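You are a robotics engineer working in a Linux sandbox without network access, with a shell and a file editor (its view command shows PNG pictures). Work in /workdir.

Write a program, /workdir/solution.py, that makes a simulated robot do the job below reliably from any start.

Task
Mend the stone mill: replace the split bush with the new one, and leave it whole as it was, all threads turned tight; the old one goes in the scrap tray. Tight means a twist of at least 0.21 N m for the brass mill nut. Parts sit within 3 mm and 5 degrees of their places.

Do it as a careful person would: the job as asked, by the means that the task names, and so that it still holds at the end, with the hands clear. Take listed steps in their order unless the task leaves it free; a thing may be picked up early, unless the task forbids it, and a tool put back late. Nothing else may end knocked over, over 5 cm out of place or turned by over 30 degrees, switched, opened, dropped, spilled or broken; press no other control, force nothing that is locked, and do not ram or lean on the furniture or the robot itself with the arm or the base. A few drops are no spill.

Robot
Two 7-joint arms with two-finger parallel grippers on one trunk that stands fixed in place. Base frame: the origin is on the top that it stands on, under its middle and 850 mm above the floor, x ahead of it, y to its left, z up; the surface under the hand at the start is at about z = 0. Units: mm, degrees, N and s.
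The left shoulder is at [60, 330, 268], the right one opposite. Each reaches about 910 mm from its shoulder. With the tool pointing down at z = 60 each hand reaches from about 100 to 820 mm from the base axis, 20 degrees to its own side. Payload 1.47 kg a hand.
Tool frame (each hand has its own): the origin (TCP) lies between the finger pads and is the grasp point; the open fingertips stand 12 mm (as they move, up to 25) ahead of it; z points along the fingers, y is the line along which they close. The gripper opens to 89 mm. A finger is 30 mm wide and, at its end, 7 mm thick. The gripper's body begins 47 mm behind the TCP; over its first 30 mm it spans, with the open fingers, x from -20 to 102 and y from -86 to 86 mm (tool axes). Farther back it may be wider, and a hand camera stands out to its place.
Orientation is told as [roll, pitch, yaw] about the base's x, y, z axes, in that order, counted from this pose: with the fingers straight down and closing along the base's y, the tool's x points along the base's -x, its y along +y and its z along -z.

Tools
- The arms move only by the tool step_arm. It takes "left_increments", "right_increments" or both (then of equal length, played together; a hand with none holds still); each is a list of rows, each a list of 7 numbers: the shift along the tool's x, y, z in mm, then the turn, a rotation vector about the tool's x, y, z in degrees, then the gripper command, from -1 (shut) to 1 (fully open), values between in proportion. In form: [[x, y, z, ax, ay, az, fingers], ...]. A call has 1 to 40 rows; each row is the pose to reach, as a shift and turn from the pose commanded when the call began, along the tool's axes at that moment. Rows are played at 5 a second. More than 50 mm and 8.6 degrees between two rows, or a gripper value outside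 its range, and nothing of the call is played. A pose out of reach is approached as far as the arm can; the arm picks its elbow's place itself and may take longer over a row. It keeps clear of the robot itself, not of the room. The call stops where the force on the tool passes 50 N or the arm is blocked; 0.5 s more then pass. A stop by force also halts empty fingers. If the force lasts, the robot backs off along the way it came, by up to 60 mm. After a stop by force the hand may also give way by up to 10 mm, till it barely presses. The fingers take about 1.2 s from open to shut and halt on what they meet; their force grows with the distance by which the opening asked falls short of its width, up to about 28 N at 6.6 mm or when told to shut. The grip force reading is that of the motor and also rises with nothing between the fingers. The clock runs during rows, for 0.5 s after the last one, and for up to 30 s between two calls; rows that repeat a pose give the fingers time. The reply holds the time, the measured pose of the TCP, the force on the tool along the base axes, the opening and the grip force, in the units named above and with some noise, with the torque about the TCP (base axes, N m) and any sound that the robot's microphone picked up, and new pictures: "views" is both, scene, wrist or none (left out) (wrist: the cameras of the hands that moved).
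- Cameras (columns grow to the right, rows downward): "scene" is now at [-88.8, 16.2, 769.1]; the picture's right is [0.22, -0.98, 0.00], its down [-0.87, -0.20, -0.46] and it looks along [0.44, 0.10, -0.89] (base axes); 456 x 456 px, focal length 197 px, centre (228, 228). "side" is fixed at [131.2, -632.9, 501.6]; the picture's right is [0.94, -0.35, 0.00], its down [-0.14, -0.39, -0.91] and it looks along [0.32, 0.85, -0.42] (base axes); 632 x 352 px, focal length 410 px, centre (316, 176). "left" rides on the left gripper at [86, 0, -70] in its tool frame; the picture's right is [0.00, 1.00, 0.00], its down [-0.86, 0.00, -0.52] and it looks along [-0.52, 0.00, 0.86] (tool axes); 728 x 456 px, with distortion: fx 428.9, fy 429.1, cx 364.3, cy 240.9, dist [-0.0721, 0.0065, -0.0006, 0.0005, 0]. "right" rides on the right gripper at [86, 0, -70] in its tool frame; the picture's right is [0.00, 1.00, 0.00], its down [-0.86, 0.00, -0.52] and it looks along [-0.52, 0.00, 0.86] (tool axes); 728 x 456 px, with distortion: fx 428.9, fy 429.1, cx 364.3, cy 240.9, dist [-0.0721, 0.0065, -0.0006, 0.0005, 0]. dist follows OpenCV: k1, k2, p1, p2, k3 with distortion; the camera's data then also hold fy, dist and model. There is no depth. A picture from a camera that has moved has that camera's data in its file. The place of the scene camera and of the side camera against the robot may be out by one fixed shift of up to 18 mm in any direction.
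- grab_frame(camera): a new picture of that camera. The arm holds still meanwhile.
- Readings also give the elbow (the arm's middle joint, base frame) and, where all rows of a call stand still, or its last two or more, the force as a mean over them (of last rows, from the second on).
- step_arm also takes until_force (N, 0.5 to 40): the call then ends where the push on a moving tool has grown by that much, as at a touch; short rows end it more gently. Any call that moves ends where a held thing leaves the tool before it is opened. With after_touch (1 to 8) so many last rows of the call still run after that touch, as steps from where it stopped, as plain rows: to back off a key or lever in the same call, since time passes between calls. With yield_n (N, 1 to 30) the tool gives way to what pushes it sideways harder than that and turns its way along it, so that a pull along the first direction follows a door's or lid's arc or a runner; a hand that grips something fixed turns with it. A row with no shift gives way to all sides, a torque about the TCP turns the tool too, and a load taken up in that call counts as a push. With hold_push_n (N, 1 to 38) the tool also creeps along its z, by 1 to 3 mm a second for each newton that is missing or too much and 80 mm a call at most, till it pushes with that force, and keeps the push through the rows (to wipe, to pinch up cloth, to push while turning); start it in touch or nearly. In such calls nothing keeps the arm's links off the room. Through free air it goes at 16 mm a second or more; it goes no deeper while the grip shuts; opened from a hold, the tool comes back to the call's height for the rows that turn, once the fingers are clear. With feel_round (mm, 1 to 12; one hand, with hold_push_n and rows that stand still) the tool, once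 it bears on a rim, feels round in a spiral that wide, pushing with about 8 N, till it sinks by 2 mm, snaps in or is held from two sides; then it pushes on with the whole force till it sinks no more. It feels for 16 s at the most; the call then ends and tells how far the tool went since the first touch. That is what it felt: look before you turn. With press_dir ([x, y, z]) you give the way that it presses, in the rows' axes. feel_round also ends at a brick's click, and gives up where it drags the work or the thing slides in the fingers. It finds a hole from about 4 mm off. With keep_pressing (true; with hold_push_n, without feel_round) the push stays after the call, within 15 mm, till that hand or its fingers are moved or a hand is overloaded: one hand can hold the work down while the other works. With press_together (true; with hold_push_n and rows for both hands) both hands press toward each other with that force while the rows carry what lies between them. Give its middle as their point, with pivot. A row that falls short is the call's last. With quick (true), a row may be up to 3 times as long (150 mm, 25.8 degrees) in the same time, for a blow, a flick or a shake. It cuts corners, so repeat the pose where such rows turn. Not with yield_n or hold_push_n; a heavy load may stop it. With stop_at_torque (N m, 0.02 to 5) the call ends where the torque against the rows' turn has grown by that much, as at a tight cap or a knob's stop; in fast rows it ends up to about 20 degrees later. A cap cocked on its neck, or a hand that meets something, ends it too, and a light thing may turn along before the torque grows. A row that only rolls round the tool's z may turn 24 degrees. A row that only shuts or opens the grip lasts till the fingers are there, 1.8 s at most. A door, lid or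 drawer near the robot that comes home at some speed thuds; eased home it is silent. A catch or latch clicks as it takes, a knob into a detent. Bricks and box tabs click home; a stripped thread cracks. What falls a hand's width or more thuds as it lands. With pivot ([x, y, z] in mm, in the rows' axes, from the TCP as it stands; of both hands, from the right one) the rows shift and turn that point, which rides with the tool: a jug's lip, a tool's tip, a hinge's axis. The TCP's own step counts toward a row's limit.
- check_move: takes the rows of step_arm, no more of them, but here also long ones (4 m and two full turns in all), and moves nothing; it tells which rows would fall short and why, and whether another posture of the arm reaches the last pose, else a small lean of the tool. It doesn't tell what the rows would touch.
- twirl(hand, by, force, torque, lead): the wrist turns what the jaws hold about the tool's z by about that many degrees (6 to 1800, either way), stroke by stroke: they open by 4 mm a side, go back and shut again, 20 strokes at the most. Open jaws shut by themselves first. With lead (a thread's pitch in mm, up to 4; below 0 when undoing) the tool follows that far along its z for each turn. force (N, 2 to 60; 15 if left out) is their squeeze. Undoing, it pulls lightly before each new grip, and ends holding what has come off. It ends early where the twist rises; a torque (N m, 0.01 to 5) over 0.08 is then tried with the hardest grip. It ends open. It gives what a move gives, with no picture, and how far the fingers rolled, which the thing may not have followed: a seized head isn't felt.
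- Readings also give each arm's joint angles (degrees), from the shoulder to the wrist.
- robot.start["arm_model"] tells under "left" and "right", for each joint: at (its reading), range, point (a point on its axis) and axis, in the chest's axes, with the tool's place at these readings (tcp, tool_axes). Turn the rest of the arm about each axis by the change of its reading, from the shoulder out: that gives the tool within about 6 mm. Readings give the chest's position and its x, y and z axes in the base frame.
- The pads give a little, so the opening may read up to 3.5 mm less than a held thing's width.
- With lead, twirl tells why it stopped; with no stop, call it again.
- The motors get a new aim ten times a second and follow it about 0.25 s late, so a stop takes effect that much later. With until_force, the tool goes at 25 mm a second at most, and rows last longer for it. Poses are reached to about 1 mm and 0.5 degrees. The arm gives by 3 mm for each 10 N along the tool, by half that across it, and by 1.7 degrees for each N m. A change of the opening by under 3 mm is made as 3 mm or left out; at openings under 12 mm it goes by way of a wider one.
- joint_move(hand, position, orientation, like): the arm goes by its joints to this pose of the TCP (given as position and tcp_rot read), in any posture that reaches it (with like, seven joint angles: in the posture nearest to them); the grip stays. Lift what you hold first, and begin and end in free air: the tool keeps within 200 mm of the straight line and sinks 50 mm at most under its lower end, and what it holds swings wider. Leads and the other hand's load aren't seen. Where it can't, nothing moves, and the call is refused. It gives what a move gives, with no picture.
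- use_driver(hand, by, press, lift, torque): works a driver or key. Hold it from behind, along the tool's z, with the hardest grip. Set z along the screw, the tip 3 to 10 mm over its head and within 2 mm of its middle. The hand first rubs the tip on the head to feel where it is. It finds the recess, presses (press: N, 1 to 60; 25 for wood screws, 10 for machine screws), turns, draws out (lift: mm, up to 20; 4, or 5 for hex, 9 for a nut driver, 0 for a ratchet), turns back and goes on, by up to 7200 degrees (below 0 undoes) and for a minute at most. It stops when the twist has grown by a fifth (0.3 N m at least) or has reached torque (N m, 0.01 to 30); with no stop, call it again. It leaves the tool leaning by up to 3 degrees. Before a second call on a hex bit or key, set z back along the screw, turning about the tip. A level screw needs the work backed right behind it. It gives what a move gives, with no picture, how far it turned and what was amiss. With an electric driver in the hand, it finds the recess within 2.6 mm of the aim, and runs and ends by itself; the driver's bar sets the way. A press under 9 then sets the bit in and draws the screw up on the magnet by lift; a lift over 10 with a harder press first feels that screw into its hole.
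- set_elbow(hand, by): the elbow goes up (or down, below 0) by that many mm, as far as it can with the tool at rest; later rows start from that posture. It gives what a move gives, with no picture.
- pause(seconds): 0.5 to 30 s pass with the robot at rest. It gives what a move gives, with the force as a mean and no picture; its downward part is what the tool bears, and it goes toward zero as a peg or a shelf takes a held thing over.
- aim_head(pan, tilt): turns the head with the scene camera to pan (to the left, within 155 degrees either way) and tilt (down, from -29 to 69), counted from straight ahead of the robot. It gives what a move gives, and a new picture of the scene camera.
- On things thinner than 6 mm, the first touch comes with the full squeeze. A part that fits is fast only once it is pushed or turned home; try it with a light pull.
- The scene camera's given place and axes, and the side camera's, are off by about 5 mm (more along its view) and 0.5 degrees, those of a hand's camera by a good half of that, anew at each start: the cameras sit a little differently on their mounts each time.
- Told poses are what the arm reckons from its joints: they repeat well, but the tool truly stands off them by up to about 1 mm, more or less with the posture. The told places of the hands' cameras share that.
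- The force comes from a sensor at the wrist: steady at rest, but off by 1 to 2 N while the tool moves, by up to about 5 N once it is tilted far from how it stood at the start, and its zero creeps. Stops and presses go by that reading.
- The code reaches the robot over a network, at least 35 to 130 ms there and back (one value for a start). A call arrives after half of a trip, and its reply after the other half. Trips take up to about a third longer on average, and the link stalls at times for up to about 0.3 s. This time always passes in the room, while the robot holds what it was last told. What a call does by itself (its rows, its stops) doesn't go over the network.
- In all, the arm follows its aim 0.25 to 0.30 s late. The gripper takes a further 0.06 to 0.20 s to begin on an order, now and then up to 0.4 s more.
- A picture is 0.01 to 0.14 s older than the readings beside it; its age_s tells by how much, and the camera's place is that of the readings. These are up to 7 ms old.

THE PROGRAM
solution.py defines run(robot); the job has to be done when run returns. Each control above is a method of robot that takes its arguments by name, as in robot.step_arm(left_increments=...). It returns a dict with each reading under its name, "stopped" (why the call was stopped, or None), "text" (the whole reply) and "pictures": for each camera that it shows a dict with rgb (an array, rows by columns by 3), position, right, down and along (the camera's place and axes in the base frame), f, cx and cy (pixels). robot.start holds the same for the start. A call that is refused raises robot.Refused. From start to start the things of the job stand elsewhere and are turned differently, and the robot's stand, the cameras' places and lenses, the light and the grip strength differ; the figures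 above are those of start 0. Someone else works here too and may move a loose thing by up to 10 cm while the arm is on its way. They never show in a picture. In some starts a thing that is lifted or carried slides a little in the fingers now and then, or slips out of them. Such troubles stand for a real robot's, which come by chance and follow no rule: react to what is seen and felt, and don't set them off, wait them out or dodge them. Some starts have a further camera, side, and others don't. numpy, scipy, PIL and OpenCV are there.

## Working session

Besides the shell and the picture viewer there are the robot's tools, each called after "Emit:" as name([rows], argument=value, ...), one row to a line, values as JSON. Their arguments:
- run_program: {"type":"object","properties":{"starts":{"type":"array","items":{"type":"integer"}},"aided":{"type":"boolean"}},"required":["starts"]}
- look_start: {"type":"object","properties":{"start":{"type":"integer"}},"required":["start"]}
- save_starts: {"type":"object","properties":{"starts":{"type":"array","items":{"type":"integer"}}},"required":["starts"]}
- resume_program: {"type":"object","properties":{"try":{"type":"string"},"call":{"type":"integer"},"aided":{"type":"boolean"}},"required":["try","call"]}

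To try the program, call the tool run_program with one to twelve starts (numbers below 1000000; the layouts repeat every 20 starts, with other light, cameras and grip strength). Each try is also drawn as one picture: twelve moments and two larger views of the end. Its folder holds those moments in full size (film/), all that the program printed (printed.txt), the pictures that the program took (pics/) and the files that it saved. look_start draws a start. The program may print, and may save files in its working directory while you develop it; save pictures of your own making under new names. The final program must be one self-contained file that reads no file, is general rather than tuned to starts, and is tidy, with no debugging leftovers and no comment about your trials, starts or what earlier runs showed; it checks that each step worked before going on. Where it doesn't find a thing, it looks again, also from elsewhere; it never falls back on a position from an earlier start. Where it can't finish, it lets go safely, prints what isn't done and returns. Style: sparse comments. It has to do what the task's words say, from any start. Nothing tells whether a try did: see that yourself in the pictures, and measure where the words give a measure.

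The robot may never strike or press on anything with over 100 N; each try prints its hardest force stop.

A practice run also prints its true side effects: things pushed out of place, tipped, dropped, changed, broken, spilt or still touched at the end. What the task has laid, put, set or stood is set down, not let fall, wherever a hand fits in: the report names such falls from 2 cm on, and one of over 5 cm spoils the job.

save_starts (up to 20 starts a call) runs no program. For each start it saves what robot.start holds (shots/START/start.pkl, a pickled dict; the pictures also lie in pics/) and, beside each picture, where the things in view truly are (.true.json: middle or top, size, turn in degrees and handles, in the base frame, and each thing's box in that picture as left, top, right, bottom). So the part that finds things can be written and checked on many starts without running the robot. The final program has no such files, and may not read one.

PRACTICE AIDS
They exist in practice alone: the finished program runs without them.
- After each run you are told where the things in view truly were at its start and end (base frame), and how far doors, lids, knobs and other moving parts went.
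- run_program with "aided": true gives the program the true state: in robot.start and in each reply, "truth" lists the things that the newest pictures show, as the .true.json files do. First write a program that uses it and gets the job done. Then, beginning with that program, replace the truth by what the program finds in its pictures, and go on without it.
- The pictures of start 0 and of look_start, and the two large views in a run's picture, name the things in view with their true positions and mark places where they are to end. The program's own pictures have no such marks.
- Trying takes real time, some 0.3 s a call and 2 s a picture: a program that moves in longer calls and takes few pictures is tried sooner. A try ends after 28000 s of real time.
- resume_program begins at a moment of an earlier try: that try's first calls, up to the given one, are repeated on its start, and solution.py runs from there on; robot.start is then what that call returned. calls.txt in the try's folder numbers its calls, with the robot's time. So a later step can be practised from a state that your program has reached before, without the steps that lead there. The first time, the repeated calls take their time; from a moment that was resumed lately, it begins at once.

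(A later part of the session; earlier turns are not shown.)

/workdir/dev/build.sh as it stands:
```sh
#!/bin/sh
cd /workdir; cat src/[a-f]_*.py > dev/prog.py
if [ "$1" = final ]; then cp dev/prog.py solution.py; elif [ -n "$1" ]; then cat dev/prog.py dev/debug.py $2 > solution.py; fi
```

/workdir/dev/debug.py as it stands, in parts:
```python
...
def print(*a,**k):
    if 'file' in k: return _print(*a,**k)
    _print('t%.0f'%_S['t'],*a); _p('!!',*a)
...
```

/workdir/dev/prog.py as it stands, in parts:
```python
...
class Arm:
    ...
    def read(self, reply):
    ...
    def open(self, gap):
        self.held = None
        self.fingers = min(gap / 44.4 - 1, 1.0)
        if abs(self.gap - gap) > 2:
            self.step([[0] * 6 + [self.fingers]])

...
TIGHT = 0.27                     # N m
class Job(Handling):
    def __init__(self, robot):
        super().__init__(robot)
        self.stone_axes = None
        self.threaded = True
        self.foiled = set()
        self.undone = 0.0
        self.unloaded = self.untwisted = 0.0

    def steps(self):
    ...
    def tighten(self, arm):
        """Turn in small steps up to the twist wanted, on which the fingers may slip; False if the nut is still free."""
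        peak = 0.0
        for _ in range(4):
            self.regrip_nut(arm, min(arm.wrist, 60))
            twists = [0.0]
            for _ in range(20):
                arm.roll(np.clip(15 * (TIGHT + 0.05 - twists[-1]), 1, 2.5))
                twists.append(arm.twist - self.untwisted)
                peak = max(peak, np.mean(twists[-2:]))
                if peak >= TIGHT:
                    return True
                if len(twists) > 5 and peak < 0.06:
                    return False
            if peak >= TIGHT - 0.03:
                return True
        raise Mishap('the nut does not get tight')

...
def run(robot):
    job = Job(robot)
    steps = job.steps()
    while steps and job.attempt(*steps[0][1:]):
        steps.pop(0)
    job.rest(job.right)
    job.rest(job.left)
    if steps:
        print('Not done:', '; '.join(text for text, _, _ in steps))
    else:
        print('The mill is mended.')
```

View /workdir/runs/013_start121/film.png

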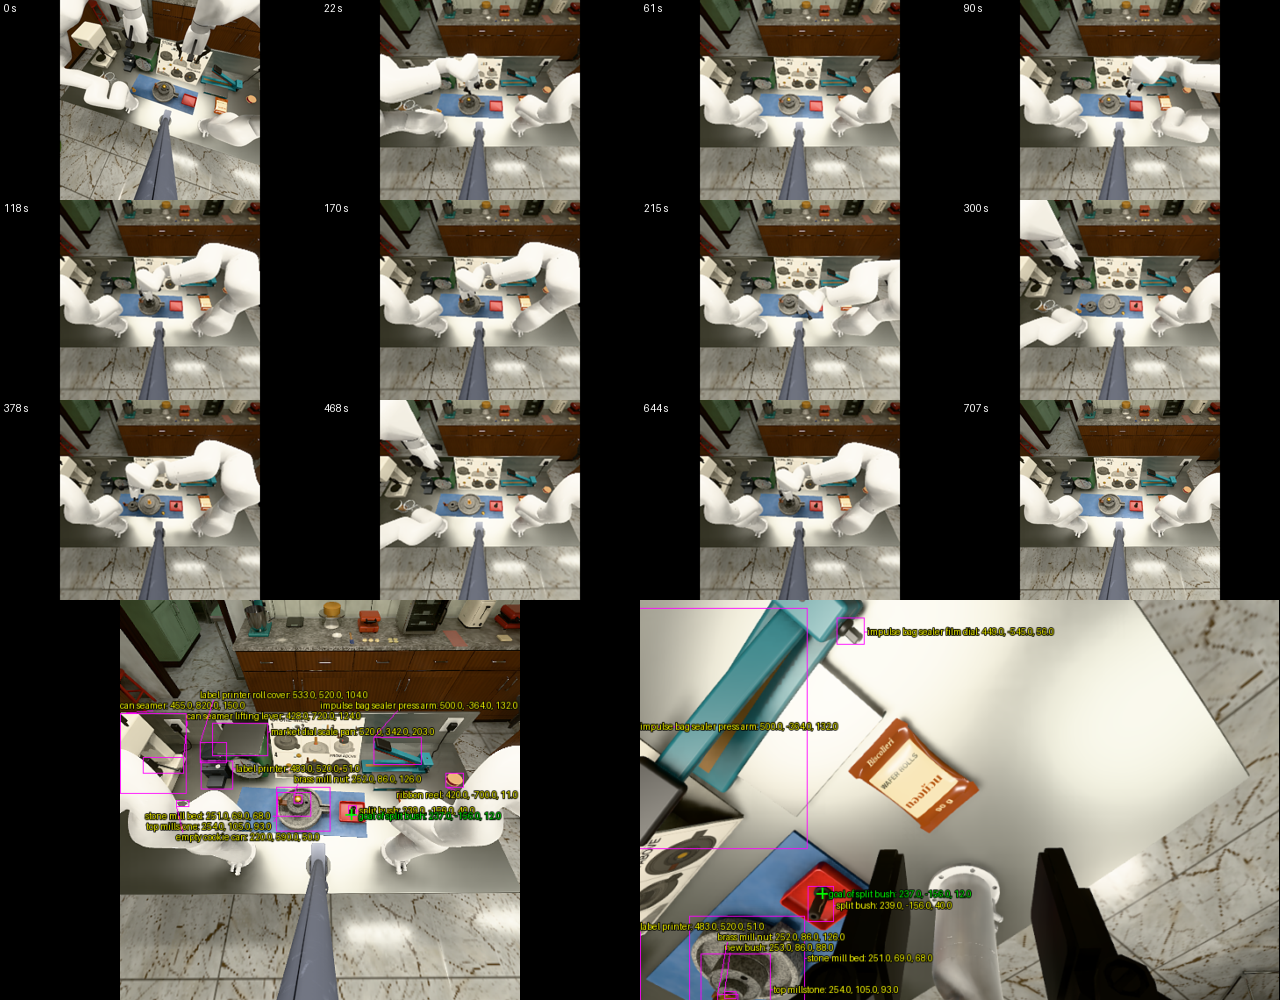

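```bash
cd /workdir && python3 - <<'E'
def sub(f,a,b):
    s=open(f).read(); assert s.count(a)==1,(f,a,s.count(a)); open(f,'w').write(s.replace(a,b))
J='src/f_job.py'
sub(J,"        self.unloaded = self.untwisted = 0.0\n","        self.unloaded = self.untwisted = self.tightness = 0.0\n")
sub(J,'''        peak = 0.0
        for _ in range(4):''','''        self.tightness = 0.0
        for _ in range(4):''')
sub(J,'''                peak = max(peak, np.mean(twists[-2:]))
                if peak >= TIGHT:
                    return True
                if len(twists) > 5 and peak < 0.06:
                    return False
            if peak >= TIGHT - 0.03:
''','''                self.tightness = max(self.tightness, np.mean(twists[-2:]))
                if self.tightness >= TIGHT:
                    return True
                if len(twists) > 5 and self.tightness < 0.06:
                    return False
            if self.tightness >= TIGHT - 0.03:
''')
sub(J,"print('The mill is mended.')","print(f'The mill is mended, with a twist of {job.tightness:.2f} N m on the nut.')")
E
cat > dev/plan3.py <<'E'

_PLANS={0:[('nut','off',75),('new bush','on',70)],12:[('nut','off',70),('old bush','off',70)],3:[('nut','on',70)],
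4:[('old bush','off',70),('new bush','on',108)],5:[('nut','on',135,80)],6:[('new bush','on',30),('nut','on',80)],7:[('new bush','on',170,60),('nut','on',60)],
8:[('nut','off',60),('new bush','on',50)],9:[('old bush','off',90),('nut','on',12)],10:[('stone','off',90),('new bush','on',78)],11:[('nut','off',18),('stone','on',70)]}
E
dev/build.sh dbg "dev/inject.py dev/plan3.py"; awk 'length>120' dev/prog.py
```

```text
(no output)
```

Emit:
run_program(starts=[121,60,72,63,64,65,66,67,68,69,70,71], aided=true)

```text
start 121: the program ran to its end; ended at 545 s after 306 calls; force stops 0; side effects: none; picture: runs/014_start121/film.png
truly, at the start (base frame, mm): stone mill bed middle [250.0, 70.0, 68.0], turned -93.0 degrees; new bush middle [188.0, 361.0, 36.0], turned -93.0 degrees; top millstone middle [252.0, 105.0, 93.0], turned -93.0 degrees; brass mill nut middle [251.0, 86.0, 126.0], turned -93.0 degrees; mill scrap top [237.0, -156.0, 12.0], turned -93.0 degrees; market dial scale pan middle [520.0, 342.0, 203.0], slid to 0.0 (shut 0.0, open 16.0); stone mill leaflet middle [526.0, 11.0, 133.0], turned -93.0 degrees; market dial scale middle [516.0, 343.0, 85.0], turned -93.0 degrees; scrap tray middle [237.0, -156.0, 21.0], turned -93.0 degrees; mill board middle [251.0, 86.0, 4.0], turned -93.0 degrees; label printer print button middle [460.0, 495.0, 78.0], slid to -0.0 (shut 0.0, open 2.0)
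truly, at the end (base frame, mm): stone mill bed middle [251.0, 69.0, 68.0], turned -93.0 degrees; new bush middle [252.0, 87.0, 88.0], turned -158.0 degrees; top millstone middle [253.0, 106.0, 93.0], turned -93.0 degrees; brass mill nut middle [252.0, 86.0, 126.0], turned 179.0 degrees; split bush middle [240.0, -156.0, 40.0], turned -113.0 degrees; mill scrap top [237.0, -156.0, 12.0], turned -93.0 degrees; can seamer lifting lever middle [428.0, 720.0, 124.0], turned to 0.0 degrees (shut 0.0, open 50.0); can seamer middle [455.0, 820.0, 150.0], turned -90.0 degrees; label printer print button middle [460.0, 495.0, 78.0], slid to -0.0 (shut 0.0, open 2.0); market dial scale pan middle [520.0, 342.0, 203.0], slid to 0.0 (shut 0.0, open 16.0); label printer roll cover middle [533.0, 520.0, 104.0], turned to -0.0 degrees (shut 0.0, open 100.0); impulse bag sealer film dial middle [449.0, -545.0, 56.0], turned to 0.0 degrees (shut 0.0, open 90.0); empty cookie can middle [220.0, 590.0, 50.0], turned 90.0 degrees; cashew cookie middle [220.0, 700.0, 43.0], turned 90.0 degrees; impulse bag sealer press arm middle [500.0, -364.0, 132.0], turned to -24.0 degrees (shut -24.0, open 0.0); full cookie can middle [220.0, 700.0, 50.0], turned 90.0 degrees
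truly, parts that move: market dial scale pan slides from 0 (shut) to 16 (open) mm: 0 at the start, 0 to 0 on the way, 0 at the end; label printer print button slides from 0 (shut) to 2 (open) mm: -0 at the start, -0 to -0 on the way, -0 at the end; can seamer lifting lever turns from 0 (shut) to 50 (open) degrees: 0 at the start, 0 to 0 on the way, 0 at the end; label printer roll cover turns from 0 (shut) to 100 (open) degrees: -0 at the start, -0 to -0 on the way, -0 at the end; impulse bag sealer film dial turns from 0 (shut) to 90 (open) degrees: 0 at the start, 0 to 0 on the way, 0 at the end; impulse bag sealer press arm turns from -24 (shut) to 0 (open) degrees: -24 at the start, -24 to -24 on the way, -24 at the end; can seamer turntable turns from 0 (shut) to 360 (open) degrees: -0 at the start, -0 to -0 on the way, -0 at the end
t545 The mill is mended, with a twist of 0.30 N m on the nut.
t545 real 890 calls 306 pics 35

start 60: the program ran to its end; ended at 912 s after 557 calls; force stops 0; side effects: none; picture: runs/014_start60/film.png
truly, at the start (base frame, mm): stone mill bed middle [335.0, 96.0, 68.0], turned -90.0 degrees; new bush middle [255.0, 383.0, 36.0], turned -90.0 degrees; top millstone middle [335.0, 132.0, 93.0], turned -90.0 degrees; brass mill nut middle [335.0, 113.0, 126.0], turned -90.0 degrees; mill scrap top [334.0, -130.0, 12.0], turned -90.0 degrees; label printer print button middle [510.0, 495.0, 78.0], slid to -0.0 (shut 0.0, open 2.0); market dial scale pan middle [637.0, 343.0, 203.0], slid to 0.0 (shut 0.0, open 16.0); label printer roll cover middle [583.0, 520.0, 104.0], turned to -0.0 degrees (shut 0.0, open 100.0); label printer middle [532.0, 520.0, 51.0], turned -90.0 degrees; empty cookie can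 middle [270.0, 590.0, 50.0], turned 90.0 degrees; can seamer lifting lever middle [478.0, 720.0, 124.0], turned to 0.0 degrees (shut 0.0, open 50.0); market dial scale middle [634.0, 343.0, 85.0], turned -91.0 degrees; stone mill leaflet middle [583.0, 9.0, 133.0], turned -90.0 degrees; label printer plug middle [731.0, 480.0, 130.0], turned -90.0 degrees; scrap tray middle [334.0, -130.0, 21.0], turned -90.0 degrees; label printer cord middle [696.0, 490.0, 31.0]
truly, at the end (base frame, mm): stone mill bed middle [335.0, 96.0, 68.0], turned -90.0 degrees; new bush middle [335.0, 113.0, 88.0], turned -113.0 degrees; top millstone middle [335.0, 132.0, 93.0], turned -90.0 degrees; brass mill nut middle [335.0, 113.0, 126.0], turned 42.0 degrees; split bush middle [334.0, -130.0, 40.0], turned -126.0 degrees; mill scrap top [334.0, -130.0, 12.0], turned -90.0 degrees; cookie can lid middle [270.0, 700.0, 102.0], turned 90.0 degrees; can seamer lifting lever middle [478.0, 720.0, 124.0], turned to 0.0 degrees (shut 0.0, open 50.0); can seamer middle [505.0, 820.0, 150.0], turned -90.0 degrees; empty cookie can middle [270.0, 590.0, 50.0], turned 90.0 degrees; cashew cookie middle [270.0, 700.0, 43.0], turned 90.0 degrees; label printer print button middle [510.0, 495.0, 78.0], slid to -0.0 (shut 0.0, open 2.0); full cookie can middle [270.0, 700.0, 50.0], turned 90.0 degrees; cashew cookie middle [270.0, 700.0, 34.0], turned 90.0 degrees; impulse bag sealer film dial middle [499.0, -545.0, 56.0], turned to 0.0 degrees (shut 0.0, open 90.0); label printer roll cover middle [583.0, 520.0, 104.0], turned to -0.0 degrees (shut 0.0, open 100.0)
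truly, parts that move: label printer print button slides from 0 (shut) to 2 (open) mm: -0 at the start, -0 to -0 on the way, -0 at the end; market dial scale pan slides from 0 (shut) to 16 (open) mm: 0 at the start, 0 to 0 on the way, 0 at the end; label printer roll cover turns from 0 (shut) to 100 (open) degrees: -0 at the start, -0 to -0 on the way, -0 at the end; can seamer lifting lever turns from 0 (shut) to 50 (open) degrees: 0 at the start, 0 to 0 on the way, 0 at the end; impulse bag sealer film dial turns from 0 (shut) to 90 (open) degrees: 0 at the start, 0 to 0 on the way, 0 at the end; impulse bag sealer press arm turns from -24 (shut) to 0 (open) degrees: -24 at the start, -24 to -24 on the way, -24 at the end
t203 INJECTED drop of nut off 75 [287.1 172.5 145.2]
t206 Trying again: the nut slipped out of the fingers
t259 Trying again: the right hand cannot get at the nut
t569 INJECTED drop of new bush on 70 [314.3 180.2 85.2]
t572 Trying again: the new bush slipped out of the fingers
t912 The mill is mended, with a twist of 0.30 N m on the nut.
t912 real 1436 calls 557 pics 80

start 72: the program ran to its end; ended at 1092 s after 748 calls; force stops 0; side effects: none; picture: runs/014_start72/film.png
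truly, at the start (base frame, mm): stone mill bed middle [261.0, -168.0, 68.0], turned -92.0 degrees; new bush middle [192.0, 122.0, 36.0], turned -92.0 degrees; top millstone middle [263.0, -132.0, 93.0], turned -92.0 degrees; brass mill nut middle [262.0, -151.0, 126.0], turned -92.0 degrees; mill scrap top [253.0, -394.0, 12.0], turned -92.0 degrees; impulse bag sealer press arm middle [550.0, -514.0, 132.0], turned to -24.0 degrees (shut -24.0, open 0.0); market dial scale pan middle [553.0, 170.0, 203.0], slid to 0.0 (shut 0.0, open 16.0); stone mill leaflet middle [567.0, -147.0, 133.0], turned -90.0 degrees; impulse bag sealer middle [500.0, -550.0, 43.0], turned -90.0 degrees; market dial scale middle [550.0, 170.0, 85.0], turned -88.0 degrees; impulse bag sealer film dial middle [499.0, -695.0, 56.0], turned to 0.0 degrees (shut 0.0, open 90.0); wafer rolls bag middle [320.0, -589.0, 13.0]; scrap tray middle [253.0, -394.0, 21.0], turned -92.0 degrees; mill board middle [262.0, -151.0, 4.0], turned -92.0 degrees
truly, at the end (base frame, mm): stone mill bed middle [261.0, -169.0, 68.0], turned -92.0 degrees; new bush middle [262.0, -151.0, 88.0], turned -107.0 degrees; top millstone middle [262.0, -133.0, 93.0], turned -92.0 degrees; brass mill nut middle [262.0, -152.0, 126.0], turned -171.0 degrees; split bush middle [254.0, -395.0, 25.0], turned -1.0 degrees; mill scrap top [254.0, -394.0, 12.0], turned -92.0 degrees; can seamer chuck middle [470.0, 670.0, 190.0], turned to -0.0 degrees (shut 0.0, open 360.0); cookie can lid middle [270.0, 550.0, 102.0], turned 90.0 degrees; can seamer middle [505.0, 670.0, 150.0], turned -90.0 degrees; can seamer lifting lever middle [478.0, 570.0, 124.0], turned to 0.0 degrees (shut 0.0, open 50.0); impulse bag sealer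 press arm middle [550.0, -514.0, 132.0], turned to -24.0 degrees (shut -24.0, open 0.0); full cookie can middle [270.0, 550.0, 50.0], turned 90.0 degrees; can seamer turntable middle [470.0, 670.0, 58.0], turned to -0.0 degrees (shut 0.0, open 360.0); wafer rolls bag middle [320.0, -589.0, 13.0]; cashew cookie middle [270.0, 550.0, 16.0], turned 90.0 degrees; cashew cookie middle [270.0, 550.0, 8.0], turned 90.0 degrees
truly, parts that move: impulse bag sealer press arm turns from -24 (shut) to 0 (open) degrees: -24 at the start, -24 to -24 on the way, -24 at the end; market dial scale pan slides from 0 (shut) to 16 (open) mm: 0 at the start, 0 to 0 on the way, 0 at the end; impulse bag sealer film dial turns from 0 (shut) to 90 (open) degrees: 0 at the start, 0 to 0 on the way, 0 at the end; can seamer chuck turns from 0 (shut) to 360 (open) degrees: -0 at the start, -0 to -0 on the way, -0 at the end; can seamer lifting lever turns from 0 (shut) to 50 (open) degrees: 0 at the start, 0 to 0 on the way, 0 at the end; can seamer turntable turns from 0 (shut) to 360 (open) degrees: -0 at the start, -0 to -0 on the way, -0 at the end; label printer roll cover turns from 0 (shut) to 100 (open) degrees: -0 at the start, -0 to -0 on the way, -0 at the end
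t200 INJECTED drop of nut off 70 [257.5 -82.2 148.2]
t203 Trying again: the nut slipped out of the fingers
t517 Trying again: the nut cannot be brought to its place
t608 Trying again: the left hand fell short
t610 Trying again: the left hand fell short
t712 INJECTED drop of old bush off 70 [258.6 -222.5 85.6]
t715 Trying again: the old bush slipped out of the fingers
t1092 The mill is mended, with a twist of 0.27 N m on the nut.
t1092 real 1797 calls 748 pics 100

start 63: the program ran to its end; ended at 1499 s after 1087 calls; force stops 0; side effects: none; picture: runs/014_start63/film.png
truly, at the start (base frame, mm): stone mill bed middle [305.0, 69.0, 68.0], turned -99.0 degrees; new bush middle [268.0, 365.0, 36.0], turned -99.0 degrees; top millstone middle [310.0, 104.0, 93.0], turned -99.0 degrees; brass mill nut middle [307.0, 86.0, 126.0], turned -99.0 degrees; mill scrap top [271.0, -155.0, 12.0], turned -99.0 degrees; stone mill leaflet middle [584.0, 8.0, 133.0], turned -89.0 degrees; scrap tray middle [271.0, -155.0, 21.0], turned -99.0 degrees; mill board middle [307.0, 86.0, 4.0], turned -99.0 degrees; impulse bag sealer press arm middle [550.0, -364.0, 132.0], turned to -24.0 degrees (shut -24.0, open 0.0); market dial scale pan middle [648.0, 329.0, 203.0], slid to -0.0 (shut 0.0, open 16.0)
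truly, at the end (base frame, mm): stone mill bed middle [303.0, 70.0, 68.0], turned -99.0 degrees; new bush middle [305.0, 87.0, 88.0], turned -147.0 degrees; top millstone middle [308.0, 106.0, 93.0], turned -98.0 degrees; brass mill nut middle [306.0, 86.0, 126.0], turned -150.0 degrees; split bush middle [271.0, -154.0, 40.0], turned -113.0 degrees; mill scrap top [271.0, -154.0, 12.0], turned -99.0 degrees; cookie can lid middle [270.0, 700.0, 102.0], turned 90.0 degrees; can seamer chuck middle [470.0, 820.0, 190.0], turned to -0.0 degrees (shut 0.0, open 360.0); can seamer lifting lever middle [478.0, 720.0, 124.0], turned to 0.0 degrees (shut 0.0, open 50.0); can seamer middle [505.0, 820.0, 150.0], turned -90.0 degrees; empty cookie can middle [270.0, 590.0, 50.0], turned 90.0 degrees; cashew cookie middle [270.0, 700.0, 43.0], turned 90.0 degrees; full cookie can middle [270.0, 700.0, 50.0], turned 90.0 degrees; impulse bag sealer film dial middle [499.0, -545.0, 56.0], turned to 0.0 degrees (shut 0.0, open 90.0); label printer roll cover middle [583.0, 520.0, 104.0], turned to -0.0 degrees (shut 0.0, open 100.0); impulse bag sealer press arm middle [550.0, -364.0, 132.0], turned to -24.0 degrees (shut -24.0, open 0.0)
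truly, parts that move: impulse bag sealer press arm turns from -24 (shut) to 0 (open) degrees: -24 at the start, -24 to -24 on the way, -24 at the end; market dial scale pan slides from 0 (shut) to 16 (open) mm: -0 at the start, -0 to -0 on the way, -0 at the end; can seamer chuck turns from 0 (shut) to 360 (open) degrees: -0 at the start, -0 to -0 on the way, -0 at the end; can seamer lifting lever turns from 0 (shut) to 50 (open) degrees: 0 at the start, 0 to 0 on the way, 0 at the end; label printer print button slides from 0 (shut) to 2 (open) mm: -0 at the start, -0 to -0 on the way, -0 at the end; label printer roll cover turns from 0 (shut) to 100 (open) degrees: -0 at the start, -0 to -0 on the way, -0 at the end; impulse bag sealer film dial turns from 0 (shut) to 90 (open) degrees: 0 at the start, 0 to 0 on the way, 0 at the end
t406 INJECTED drop of nut on 70 [280.4 152.5 145.4]
t409 Trying again: the nut slipped out of the fingers
t468 Trying again: the right hand cannot get at the nut
t764 Trying again: the fingers met something on their way to the nut
t831 Trying again: the fingers met something on their way to the nut
t1255 Trying again: the nut does not stand on the board
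t1499 The mill is mended, with a twist of 0.27 N m on the nut.
t1499 real 2412 calls 1087 pics 134

start 64: the program ran to its end; ended at 1296 s after 975 calls; force stops 0; side effects: none; picture: runs/014_start64/film.png
truly, at the start (base frame, mm): stone mill bed middle [246.0, -30.0, 68.0], turned -89.0 degrees; new bush middle [160.0, 255.0, 36.0], turned -89.0 degrees; top millstone middle [246.0, 6.0, 93.0], turned -89.0 degrees; brass mill nut middle [246.0, -13.0, 126.0], turned -89.0 degrees; mill scrap top [252.0, -256.0, 12.0], turned -89.0 degrees; market dial scale pan middle [593.0, 268.0, 203.0], slid to 0.0 (shut 0.0, open 16.0); scrap tray middle [252.0, -256.0, 21.0], turned -89.0 degrees; stone mill leaflet middle [554.0, -47.0, 133.0], turned -92.0 degrees; impulse bag sealer press arm middle [550.0, -414.0, 132.0], turned to -24.0 degrees (shut -24.0, open 0.0); mill board middle [246.0, -13.0, 4.0], turned -89.0 degrees; market dial scale middle [590.0, 268.0, 85.0], turned -91.0 degrees
truly, at the end (base frame, mm): stone mill bed middle [247.0, -30.0, 68.0], turned -89.0 degrees; new bush middle [247.0, -13.0, 88.0], turned 142.0 degrees; top millstone middle [248.0, 5.0, 93.0], turned -89.0 degrees; brass mill nut middle [247.0, -13.0, 126.0], turned 55.0 degrees; split bush middle [253.0, -255.0, 40.0], turned -155.0 degrees; mill scrap top [252.0, -256.0, 12.0], turned -89.0 degrees; can seamer chuck middle [470.0, 770.0, 190.0], turned to -0.0 degrees (shut 0.0, open 360.0); cookie can lid middle [270.0, 650.0, 102.0], turned 90.0 degrees; can seamer lifting lever middle [478.0, 670.0, 124.0], turned to 0.0 degrees (shut 0.0, open 50.0); can seamer middle [505.0, 770.0, 150.0], turned -90.0 degrees; cashew cookie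 middle [270.0, 650.0, 43.0], turned 90.0 degrees; full cookie can middle [270.0, 650.0, 50.0], turned 90.0 degrees; empty cookie can middle [270.0, 540.0, 50.0], turned 90.0 degrees; impulse bag sealer film dial middle [499.0, -595.0, 56.0], turned to 0.0 degrees (shut 0.0, open 90.0); impulse bag sealer press arm middle [550.0, -414.0, 132.0], turned to -24.0 degrees (shut -24.0, open 0.0); wafer rolls bag middle [319.0, -489.0, 13.0]
truly, parts that move: market dial scale pan slides from 0 (shut) to 16 (open) mm: 0 at the start, 0 to 0 on the way, 0 at the end; impulse bag sealer press arm turns from -24 (shut) to 0 (open) degrees: -24 at the start, -24 to -24 on the way, -24 at the end; can seamer chuck turns from 0 (shut) to 360 (open) degrees: -0 at the start, -0 to -0 on the way, -0 at the end; can seamer lifting lever turns from 0 (shut) to 50 (open) degrees: 0 at the start, 0 to 0 on the way, 0 at the end; label printer print button slides from 0 (shut) to 2 (open) mm: -0 at the start, -0 to -0 on the way, -0 at the end; impulse bag sealer film dial turns from 0 (shut) to 90 (open) degrees: 0 at the start, 0 to 0 on the way, 0 at the end; label printer roll cover turns from 0 (shut) to 100 (open) degrees: -0 at the start, -0 to -0 on the way, -0 at the end; can seamer turntable turns from 0 (shut) to 360 (open) degrees: -0 at the start, -0 to -0 on the way, -0 at the end
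t208 Trying again: the nut slipped out of the fingers
t271 Trying again: the nut slipped out of the fingers
t455 Trying again: the nut slipped out of the fingers
t681 INJECTED drop of old bush off 70 [249.0 -84.4 81.8]
t684 Trying again: the old bush slipped out of the fingers
t936 INJECTED drop of new bush on 108 [214.7 89.2 97.3]
t939 Trying again: the new bush slipped out of the fingers
t1129 Trying again: the nut slipped out of the fingers
t1296 The mill is mended, with a twist of 0.28 N m on the nut.
t1296 real 2168 calls 975 pics 114

start 65: the program ran to its end; ended at 1608 s after 1543 calls; force stops 0; side effects: none; picture: runs/014_start65/film.png
truly, at the start (base frame, mm): stone mill bed middle [276.0, -4.0, 68.0], turned -91.0 degrees; new bush middle [201.0, 284.0, 36.0], turned -91.0 degrees; top millstone middle [276.0, 31.0, 93.0], turned -91.0 degrees; brass mill nut middle [276.0, 13.0, 126.0], turned -91.0 degrees; mill scrap top [272.0, -230.0, 12.0], turned -91.0 degrees; market dial scale pan middle [559.0, 287.0, 203.0], slid to 0.0 (shut 0.0, open 16.0); stone mill leaflet middle [548.0, -50.0, 133.0], turned -89.0 degrees; scrap tray middle [272.0, -230.0, 21.0], turned -91.0 degrees; mill board middle [276.0, 13.0, 4.0], turned -91.0 degrees; market dial scale middle [556.0, 286.0, 85.0], turned -79.0 degrees; impulse bag sealer press arm middle [550.0, -414.0, 132.0], turned to -24.0 degrees (shut -24.0, open 0.0); label printer print button middle [510.0, 445.0, 78.0], slid to -0.0 (shut 0.0, open 2.0); label printer roll cover middle [583.0, 470.0, 104.0], turned to -0.0 degrees (shut 0.0, open 100.0)
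truly, at the end (base frame, mm): stone mill bed middle [276.0, -5.0, 68.0], turned -91.0 degrees; new bush middle [277.0, 13.0, 88.0], turned -114.0 degrees; top millstone middle [277.0, 32.0, 93.0], turned -91.0 degrees; brass mill nut middle [189.0, 250.0, 18.0], turned 122.0 degrees; split bush middle [275.0, -229.0, 40.0], turned -125.0 degrees; mill scrap top [272.0, -230.0, 12.0], turned -91.0 degrees; cookie can lid middle [270.0, 650.0, 102.0], turned 90.0 degrees; can seamer lifting lever middle [478.0, 670.0, 124.0], turned to 0.0 degrees (shut 0.0, open 50.0); can seamer middle [505.0, 770.0, 150.0], turned -90.0 degrees; cashew cookie middle [270.0, 650.0, 43.0], turned 90.0 degrees; full cookie can middle [270.0, 650.0, 50.0], turned 90.0 degrees; empty cookie can middle [270.0, 540.0, 50.0], turned 90.0 degrees; cashew cookie middle [270.0, 650.0, 34.0], turned 90.0 degrees; impulse bag sealer press arm middle [559.0, -455.0, 132.0], turned to -24.0 degrees (shut -24.0, open 0.0); impulse bag sealer film dial middle [498.0, -633.0, 56.0], turned to 0.0 degrees (shut 0.0, open 90.0); cashew cookie middle [270.0, 650.0, 25.0], turned 90.0 degrees
truly, parts that move: market dial scale pan slides from 0 (shut) to 16 (open) mm: 0 at the start, 0 to 0 on the way, 0 at the end; impulse bag sealer press arm turns from -24 (shut) to 0 (open) degrees: -24 at the start, -24 to -24 on the way, -24 at the end; label printer print button slides from 0 (shut) to 2 (open) mm: -0 at the start, -0 to -0 on the way, -0 at the end; label printer roll cover turns from 0 (shut) to 100 (open) degrees: -0 at the start, -0 to -0 on the way, -0 at the end; can seamer chuck turns from 0 (shut) to 360 (open) degrees: 0 at the start, 0 to 0 on the way, 0 at the end; can seamer lifting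 lever turns from 0 (shut) to 50 (open) degrees: 0 at the start, 0 to 0 on the way, 0 at the end; can seamer turntable turns from 0 (shut) to 360 (open) degrees: 0 at the start, 0 to 0 on the way, 0 at the end; impulse bag sealer film dial turns from 0 (shut) to 90 (open) degrees: 0 at the start, 0 to 0 on the way, 0 at the end
t242 Trying again: the stone slipped out of the fingers
t417 Trying again: the stone slipped out of the fingers
t493 INJECTED drop of nut on 135 [229.7 137.9 135.2]
t496 Trying again: the nut slipped out of the fingers
t644 Trying again: the nut did not touch down
t970 Trying again: the nut does not stand up
t1088 Trying again: the fingers missed the nut
t1216 Trying again: the right hand was stopped on its way
t1288 Trying again: the right hand was stopped on its way
t1348 Trying again: the right hand was stopped on its way
t1351 Trying again: the right hand fell short
t1425 Trying again: the right hand fell short
t1474 Trying again: the nut slipped out of the fingers
t1544 Trying again: the right hand was stopped on its way
t1602 Trying again: the right hand was stopped on its way
t1608 Not done: screw the nut on tight
t1608 real 2439 calls 1543 pics 162

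start 66: the program ran to its end; ended at 2252 s after 1705 calls; force stops 0; side effects: none; picture: runs/014_start66/film.png
truly, at the start (base frame, mm): stone mill bed middle [286.0, 82.0, 68.0], turned -93.0 degrees; new bush middle [222.0, 373.0, 36.0], turned -93.0 degrees; top millstone middle [288.0, 118.0, 93.0], turned -93.0 degrees; brass mill nut middle [287.0, 99.0, 126.0], turned -93.0 degrees; split bush middle [287.0, 99.0, 88.0], turned -93.0 degrees; mill scrap top [273.0, -144.0, 12.0], turned -93.0 degrees; market dial scale pan middle [599.0, 332.0, 203.0], slid to 0.0 (shut 0.0, open 16.0); stone mill leaflet middle [541.0, 8.0, 133.0], turned -91.0 degrees; market dial scale middle [596.0, 332.0, 85.0], turned -95.0 degrees; label printer print button middle [510.0, 495.0, 78.0], slid to -0.0 (shut 0.0, open 2.0); cookie can lid middle [265.0, 485.0, 2.0], turned 90.0 degrees; label printer roll cover middle [583.0, 520.0, 104.0], turned to -0.0 degrees (shut 0.0, open 100.0); mill board middle [287.0, 99.0, 4.0], turned -93.0 degrees; scrap tray middle [273.0, -144.0, 21.0], turned -93.0 degrees; empty cookie can middle [270.0, 590.0, 50.0], turned 90.0 degrees; label printer middle [532.0, 520.0, 51.0], turned -90.0 degrees
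truly, at the end (base frame, mm): stone mill bed middle [286.0, 81.0, 68.0], turned -93.0 degrees; new bush middle [287.0, 99.0, 88.0], turned -159.0 degrees; top millstone middle [288.0, 117.0, 93.0], turned -93.0 degrees; brass mill nut middle [287.0, 98.0, 126.0], turned -101.0 degrees; split bush middle [274.0, -144.0, 40.0], turned -111.0 degrees; mill scrap top [273.0, -144.0, 12.0], turned -93.0 degrees; can seamer lifting lever middle [478.0, 720.0, 124.0], turned to 0.0 degrees (shut 0.0, open 50.0); can seamer middle [505.0, 820.0, 150.0], turned -90.0 degrees; empty cookie can middle [270.0, 590.0, 50.0], turned 90.0 degrees; label printer print button middle [510.0, 495.0, 78.0], slid to -0.0 (shut 0.0, open 2.0); impulse bag sealer film dial middle [499.0, -545.0, 56.0], turned to 0.0 degrees (shut 0.0, open 90.0); label printer roll cover middle [583.0, 520.0, 104.0], turned to -0.0 degrees (shut 0.0, open 100.0); impulse bag sealer press arm middle [550.0, -364.0, 132.0], turned to -24.0 degrees (shut -24.0, open 0.0); market dial scale pan middle [599.0, 332.0, 203.0], slid to 0.0 (shut 0.0, open 16.0); wafer rolls bag middle [320.0, -439.0, 13.0]; cookie can lid middle [265.0, 485.0, 2.0], turned 90.0 degrees
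truly, parts that move: market dial scale pan slides from 0 (shut) to 16 (open) mm: 0 at the start, 0 to 0 on the way, 0 at the end; label printer print button slides from 0 (shut) to 2 (open) mm: -0 at the start, -0 to -0 on the way, -0 at the end; label printer roll cover turns from 0 (shut) to 100 (open) degrees: -0 at the start, -0 to -0 on the way, -0 at the end; can seamer chuck turns from 0 (shut) to 360 (open) degrees: -0 at the start, -0 to -0 on the way, -0 at the end; can seamer lifting lever turns from 0 (shut) to 50 (open) degrees: 0 at the start, 0 to 0 on the way, 0 at the end; impulse bag sealer film dial turns from 0 (shut) to 90 (open) degrees: 0 at the start, 0 to 0 on the way, 0 at the end; impulse bag sealer press arm turns from -24 (shut) to 0 (open) degrees: -24 at the start, -24 to -24 on the way, -24 at the end
t218 Trying again: the right hand fell short
t284 Trying again: the right hand cannot get at the nut
t400 Trying again: the stone slipped out of the fingers
t689 Trying again: the nut cannot be brought to its place
t947 INJECTED drop of new bush on 30 [280.2 127.7 150.1]
t950 Trying again: the new bush slipped out of the fingers
t1071 INJECTED drop of nut on 80 [246.4 30.8 114.7]
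t1074 Trying again: the nut slipped out of the fingers
t1516 Trying again: the nut is nowhere to be seen
t1872 Trying again: the fingers met something on their way to the nut
t1946 Trying again: the nut cannot be brought to its place
t2252 The mill is mended, with a twist of 0.28 N m on the nut.
t2252 real 3527 calls 1705 pics 242

start 67: the program ran to its end; ended at 1370 s after 1117 calls; force stops 0; side effects: none; picture: runs/014_start67/film.png
truly, at the start (base frame, mm): stone mill bed middle [285.0, -30.0, 68.0], turned -92.0 degrees; new bush middle [214.0, 260.0, 36.0], turned -92.0 degrees; top millstone middle [286.0, 6.0, 93.0], turned -92.0 degrees; brass mill nut middle [285.0, -13.0, 126.0], turned -92.0 degrees; mill scrap top [277.0, -256.0, 12.0], turned -92.0 degrees; market dial scale pan middle [561.0, 274.0, 203.0], slid to 0.0 (shut 0.0, open 16.0); market dial scale middle [558.0, 274.0, 85.0], turned -91.0 degrees; stone mill leaflet middle [564.0, -50.0, 133.0], turned -93.0 degrees; mill board middle [285.0, -13.0, 4.0], turned -92.0 degrees; scrap tray middle [277.0, -256.0, 21.0], turned -92.0 degrees; impulse bag sealer press arm middle [550.0, -414.0, 132.0], turned to -24.0 degrees (shut -24.0, open 0.0); label printer print button middle [510.0, 445.0, 78.0], slid to -0.0 (shut 0.0, open 2.0)
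truly, at the end (base frame, mm): stone mill bed middle [284.0, -29.0, 68.0], turned -92.0 degrees; new bush middle [286.0, -12.0, 88.0], turned -160.0 degrees; top millstone middle [288.0, 7.0, 93.0], turned -93.0 degrees; brass mill nut middle [285.0, -12.0, 126.0], turned -15.0 degrees; split bush middle [277.0, -254.0, 40.0], turned -143.0 degrees; mill scrap top [277.0, -255.0, 12.0], turned -92.0 degrees; can seamer chuck middle [470.0, 770.0, 190.0], turned to -0.0 degrees (shut 0.0, open 360.0); cookie can lid middle [270.0, 650.0, 102.0], turned 90.0 degrees; can seamer lifting lever middle [478.0, 670.0, 124.0], turned to 0.0 degrees (shut 0.0, open 50.0); can seamer middle [505.0, 770.0, 150.0], turned -90.0 degrees; cashew cookie middle [270.0, 650.0, 43.0], turned 90.0 degrees; full cookie can middle [270.0, 650.0, 50.0], turned 90.0 degrees; empty cookie can middle [270.0, 540.0, 50.0], turned 90.0 degrees; impulse bag sealer film dial middle [499.0, -595.0, 56.0], turned to 0.0 degrees (shut 0.0, open 90.0); impulse bag sealer press arm middle [550.0, -414.0, 132.0], turned to -24.0 degrees (shut -24.0, open 0.0); wafer rolls bag middle [319.0, -489.0, 13.0]
truly, parts that move: market dial scale pan slides from 0 (shut) to 16 (open) mm: 0 at the start, 0 to 0 on the way, 0 at the end; impulse bag sealer press arm turns from -24 (shut) to 0 (open) degrees: -24 at the start, -24 to -24 on the way, -24 at the end; label printer print button slides from 0 (shut) to 2 (open) mm: -0 at the start, -0 to -0 on the way, -0 at the end; can seamer start button slides from 0 (shut) to 2 (open) mm: -0 at the start, -0 to -0 on the way, -0 at the end; can seamer chuck turns from 0 (shut) to 360 (open) degrees: -0 at the start, -0 to -0 on the way, -0 at the end; can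 seamer lifting lever turns from 0 (shut) to 50 (open) degrees: 0 at the start, 0 to 0 on the way, 0 at the end; can seamer turntable turns from 0 (shut) to 360 (open) degrees: -0 at the start, -0 to -0 on the way, -0 at the end; impulse bag sealer film dial turns from 0 (shut) to 90 (open) degrees: 0 at the start, 0 to 0 on the way, 0 at the end
t200 Trying again: the nut slipped out of the fingers
t365 INJECTED drop of new bush on 170 [240.5 152.9 117.3]
t368 Trying again: the new bush slipped out of the fingers
t609 INJECTED drop of nut on 60 [285.2 47.0 149.3]
t612 Trying again: the nut slipped out of the fingers
t680 Trying again: the nut slipped out of the fingers
t804 Trying again: the nut slipped out of the fingers
t930 Trying again: the nut cannot be brought to its place
t1370 The mill is mended, with a twist of 0.29 N m on the nut.
t1370 real 2081 calls 1117 pics 148

start 68: the program ran to its end; ended at 973 s after 712 calls; force stops 0; side effects: none; picture: runs/014_start68/film.png
truly, at the start (base frame, mm): stone mill bed middle [262.0, -54.0, 68.0], turned -88.0 degrees; new bush middle [172.0, 230.0, 36.0], turned -88.0 degrees; top millstone middle [261.0, -19.0, 93.0], turned -88.0 degrees; brass mill nut middle [261.0, -37.0, 126.0], turned -88.0 degrees; mill scrap top [270.0, -280.0, 12.0], turned -88.0 degrees; market dial scale pan middle [607.0, 248.0, 203.0], slid to 0.0 (shut 0.0, open 16.0); stone mill leaflet middle [524.0, -94.0, 133.0], turned -96.0 degrees; scrap tray middle [270.0, -280.0, 21.0], turned -88.0 degrees; mill board middle [262.0, -37.0, 4.0], turned -88.0 degrees; market dial scale middle [603.0, 248.0, 85.0], turned -93.0 degrees; impulse bag sealer press arm middle [550.0, -464.0, 132.0], turned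 to -24.0 degrees (shut -24.0, open 0.0); label printer print button middle [510.0, 395.0, 78.0], slid to -0.0 (shut 0.0, open 2.0)
truly, at the end (base frame, mm): stone mill bed middle [264.0, -55.0, 68.0], turned -88.0 degrees; new bush middle [263.0, -39.0, 88.0], turned -99.0 degrees; top millstone middle [263.0, -20.0, 93.0], turned -89.0 degrees; brass mill nut middle [263.0, -38.0, 126.0], turned -67.0 degrees; split bush middle [272.0, -280.0, 40.0], turned -132.0 degrees; mill scrap top [271.0, -280.0, 12.0], turned -88.0 degrees; can seamer chuck middle [470.0, 720.0, 190.0], turned to -0.0 degrees (shut 0.0, open 360.0); cookie can lid middle [270.0, 600.0, 102.0], turned 90.0 degrees; can seamer lifting lever middle [478.0, 620.0, 124.0], turned to 0.0 degrees (shut 0.0, open 50.0); can seamer middle [505.0, 720.0, 150.0], turned -90.0 degrees; impulse bag sealer press arm middle [550.0, -464.0, 132.0], turned to -24.0 degrees (shut -24.0, open 0.0); full cookie can middle [270.0, 600.0, 50.0], turned 90.0 degrees; impulse bag sealer film dial middle [499.0, -645.0, 56.0], turned to 0.0 degrees (shut 0.0, open 90.0); empty cookie can middle [270.0, 490.0, 50.0], turned 90.0 degrees; can seamer turntable middle [470.0, 720.0, 58.0], turned to -0.0 degrees (shut 0.0, open 360.0); wafer rolls bag middle [319.0, -539.0, 13.0]
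truly, parts that move: market dial scale pan slides from 0 (shut) to 16 (open) mm: 0 at the start, 0 to 0 on the way, 0 at the end; impulse bag sealer press arm turns from -24 (shut) to 0 (open) degrees: -24 at the start, -24 to -24 on the way, -24 at the end; label printer print button slides from 0 (shut) to 2 (open) mm: -0 at the start, -0 to -0 on the way, -0 at the end; can seamer lifting lever turns from 0 (shut) to 50 (open) degrees: 0 at the start, 0 to 0 on the way, 0 at the end; can seamer turntable turns from 0 (shut) to 360 (open) degrees: -0 at the start, -0 to -0 on the way, -0 at the end; impulse bag sealer film dial turns from 0 (shut) to 90 (open) degrees: 0 at the start, 0 to 0 on the way, 0 at the end; can seamer chuck turns from 0 (shut) to 360 (open) degrees: -0 at the start, -0 to -0 on the way, -0 at the end; label printer roll cover turns from 0 (shut) to 100 (open) degrees: -0 at the start, -0 to -0 on the way, -0 at the end
t210 INJECTED drop of nut off 60 [255.7 22.5 148.8]
t213 Trying again: the nut slipped out of the fingers
t430 Trying again: the fingers missed the nut
t705 INJECTED drop of new bush on 50 [247.9 8.8 103.8]
t708 Trying again: the new bush slipped out of the fingers
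t973 The mill is mended, with a twist of 0.31 N m on the nut.
t973 real 1557 calls 712 pics 83

start 69: the program ran to its end; ended at 942 s after 626 calls; force stops 0; side effects: none; picture: runs/014_start69/film.png
truly, at the start (base frame, mm): stone mill bed middle [318.0, 81.0, 68.0], turned -91.0 degrees; new bush middle [241.0, 369.0, 36.0], turned -91.0 degrees; top millstone middle [318.0, 117.0, 93.0], turned -91.0 degrees; brass mill nut middle [318.0, 98.0, 126.0], turned -91.0 degrees; split bush middle [318.0, 98.0, 88.0], turned -91.0 degrees; mill scrap top [315.0, -145.0, 12.0], turned -91.0 degrees; market dial scale pan middle [584.0, 341.0, 203.0], slid to 0.0 (shut 0.0, open 16.0); stone mill leaflet middle [587.0, 1.0, 133.0], turned -89.0 degrees; market dial scale middle [580.0, 340.0, 85.0], turned -79.0 degrees; label printer print button middle [510.0, 495.0, 78.0], slid to -0.0 (shut 0.0, open 2.0); scrap tray middle [315.0, -145.0, 21.0], turned -91.0 degrees; mill board middle [318.0, 98.0, 4.0], turned -91.0 degrees; impulse bag sealer press arm middle [550.0, -364.0, 132.0], turned to -24.0 degrees (shut -24.0, open 0.0); cookie can lid middle [265.0, 485.0, 2.0], turned 90.0 degrees; label printer roll cover middle [583.0, 520.0, 104.0], turned to -0.0 degrees (shut 0.0, open 100.0); empty cookie can middle [270.0, 590.0, 50.0], turned 90.0 degrees
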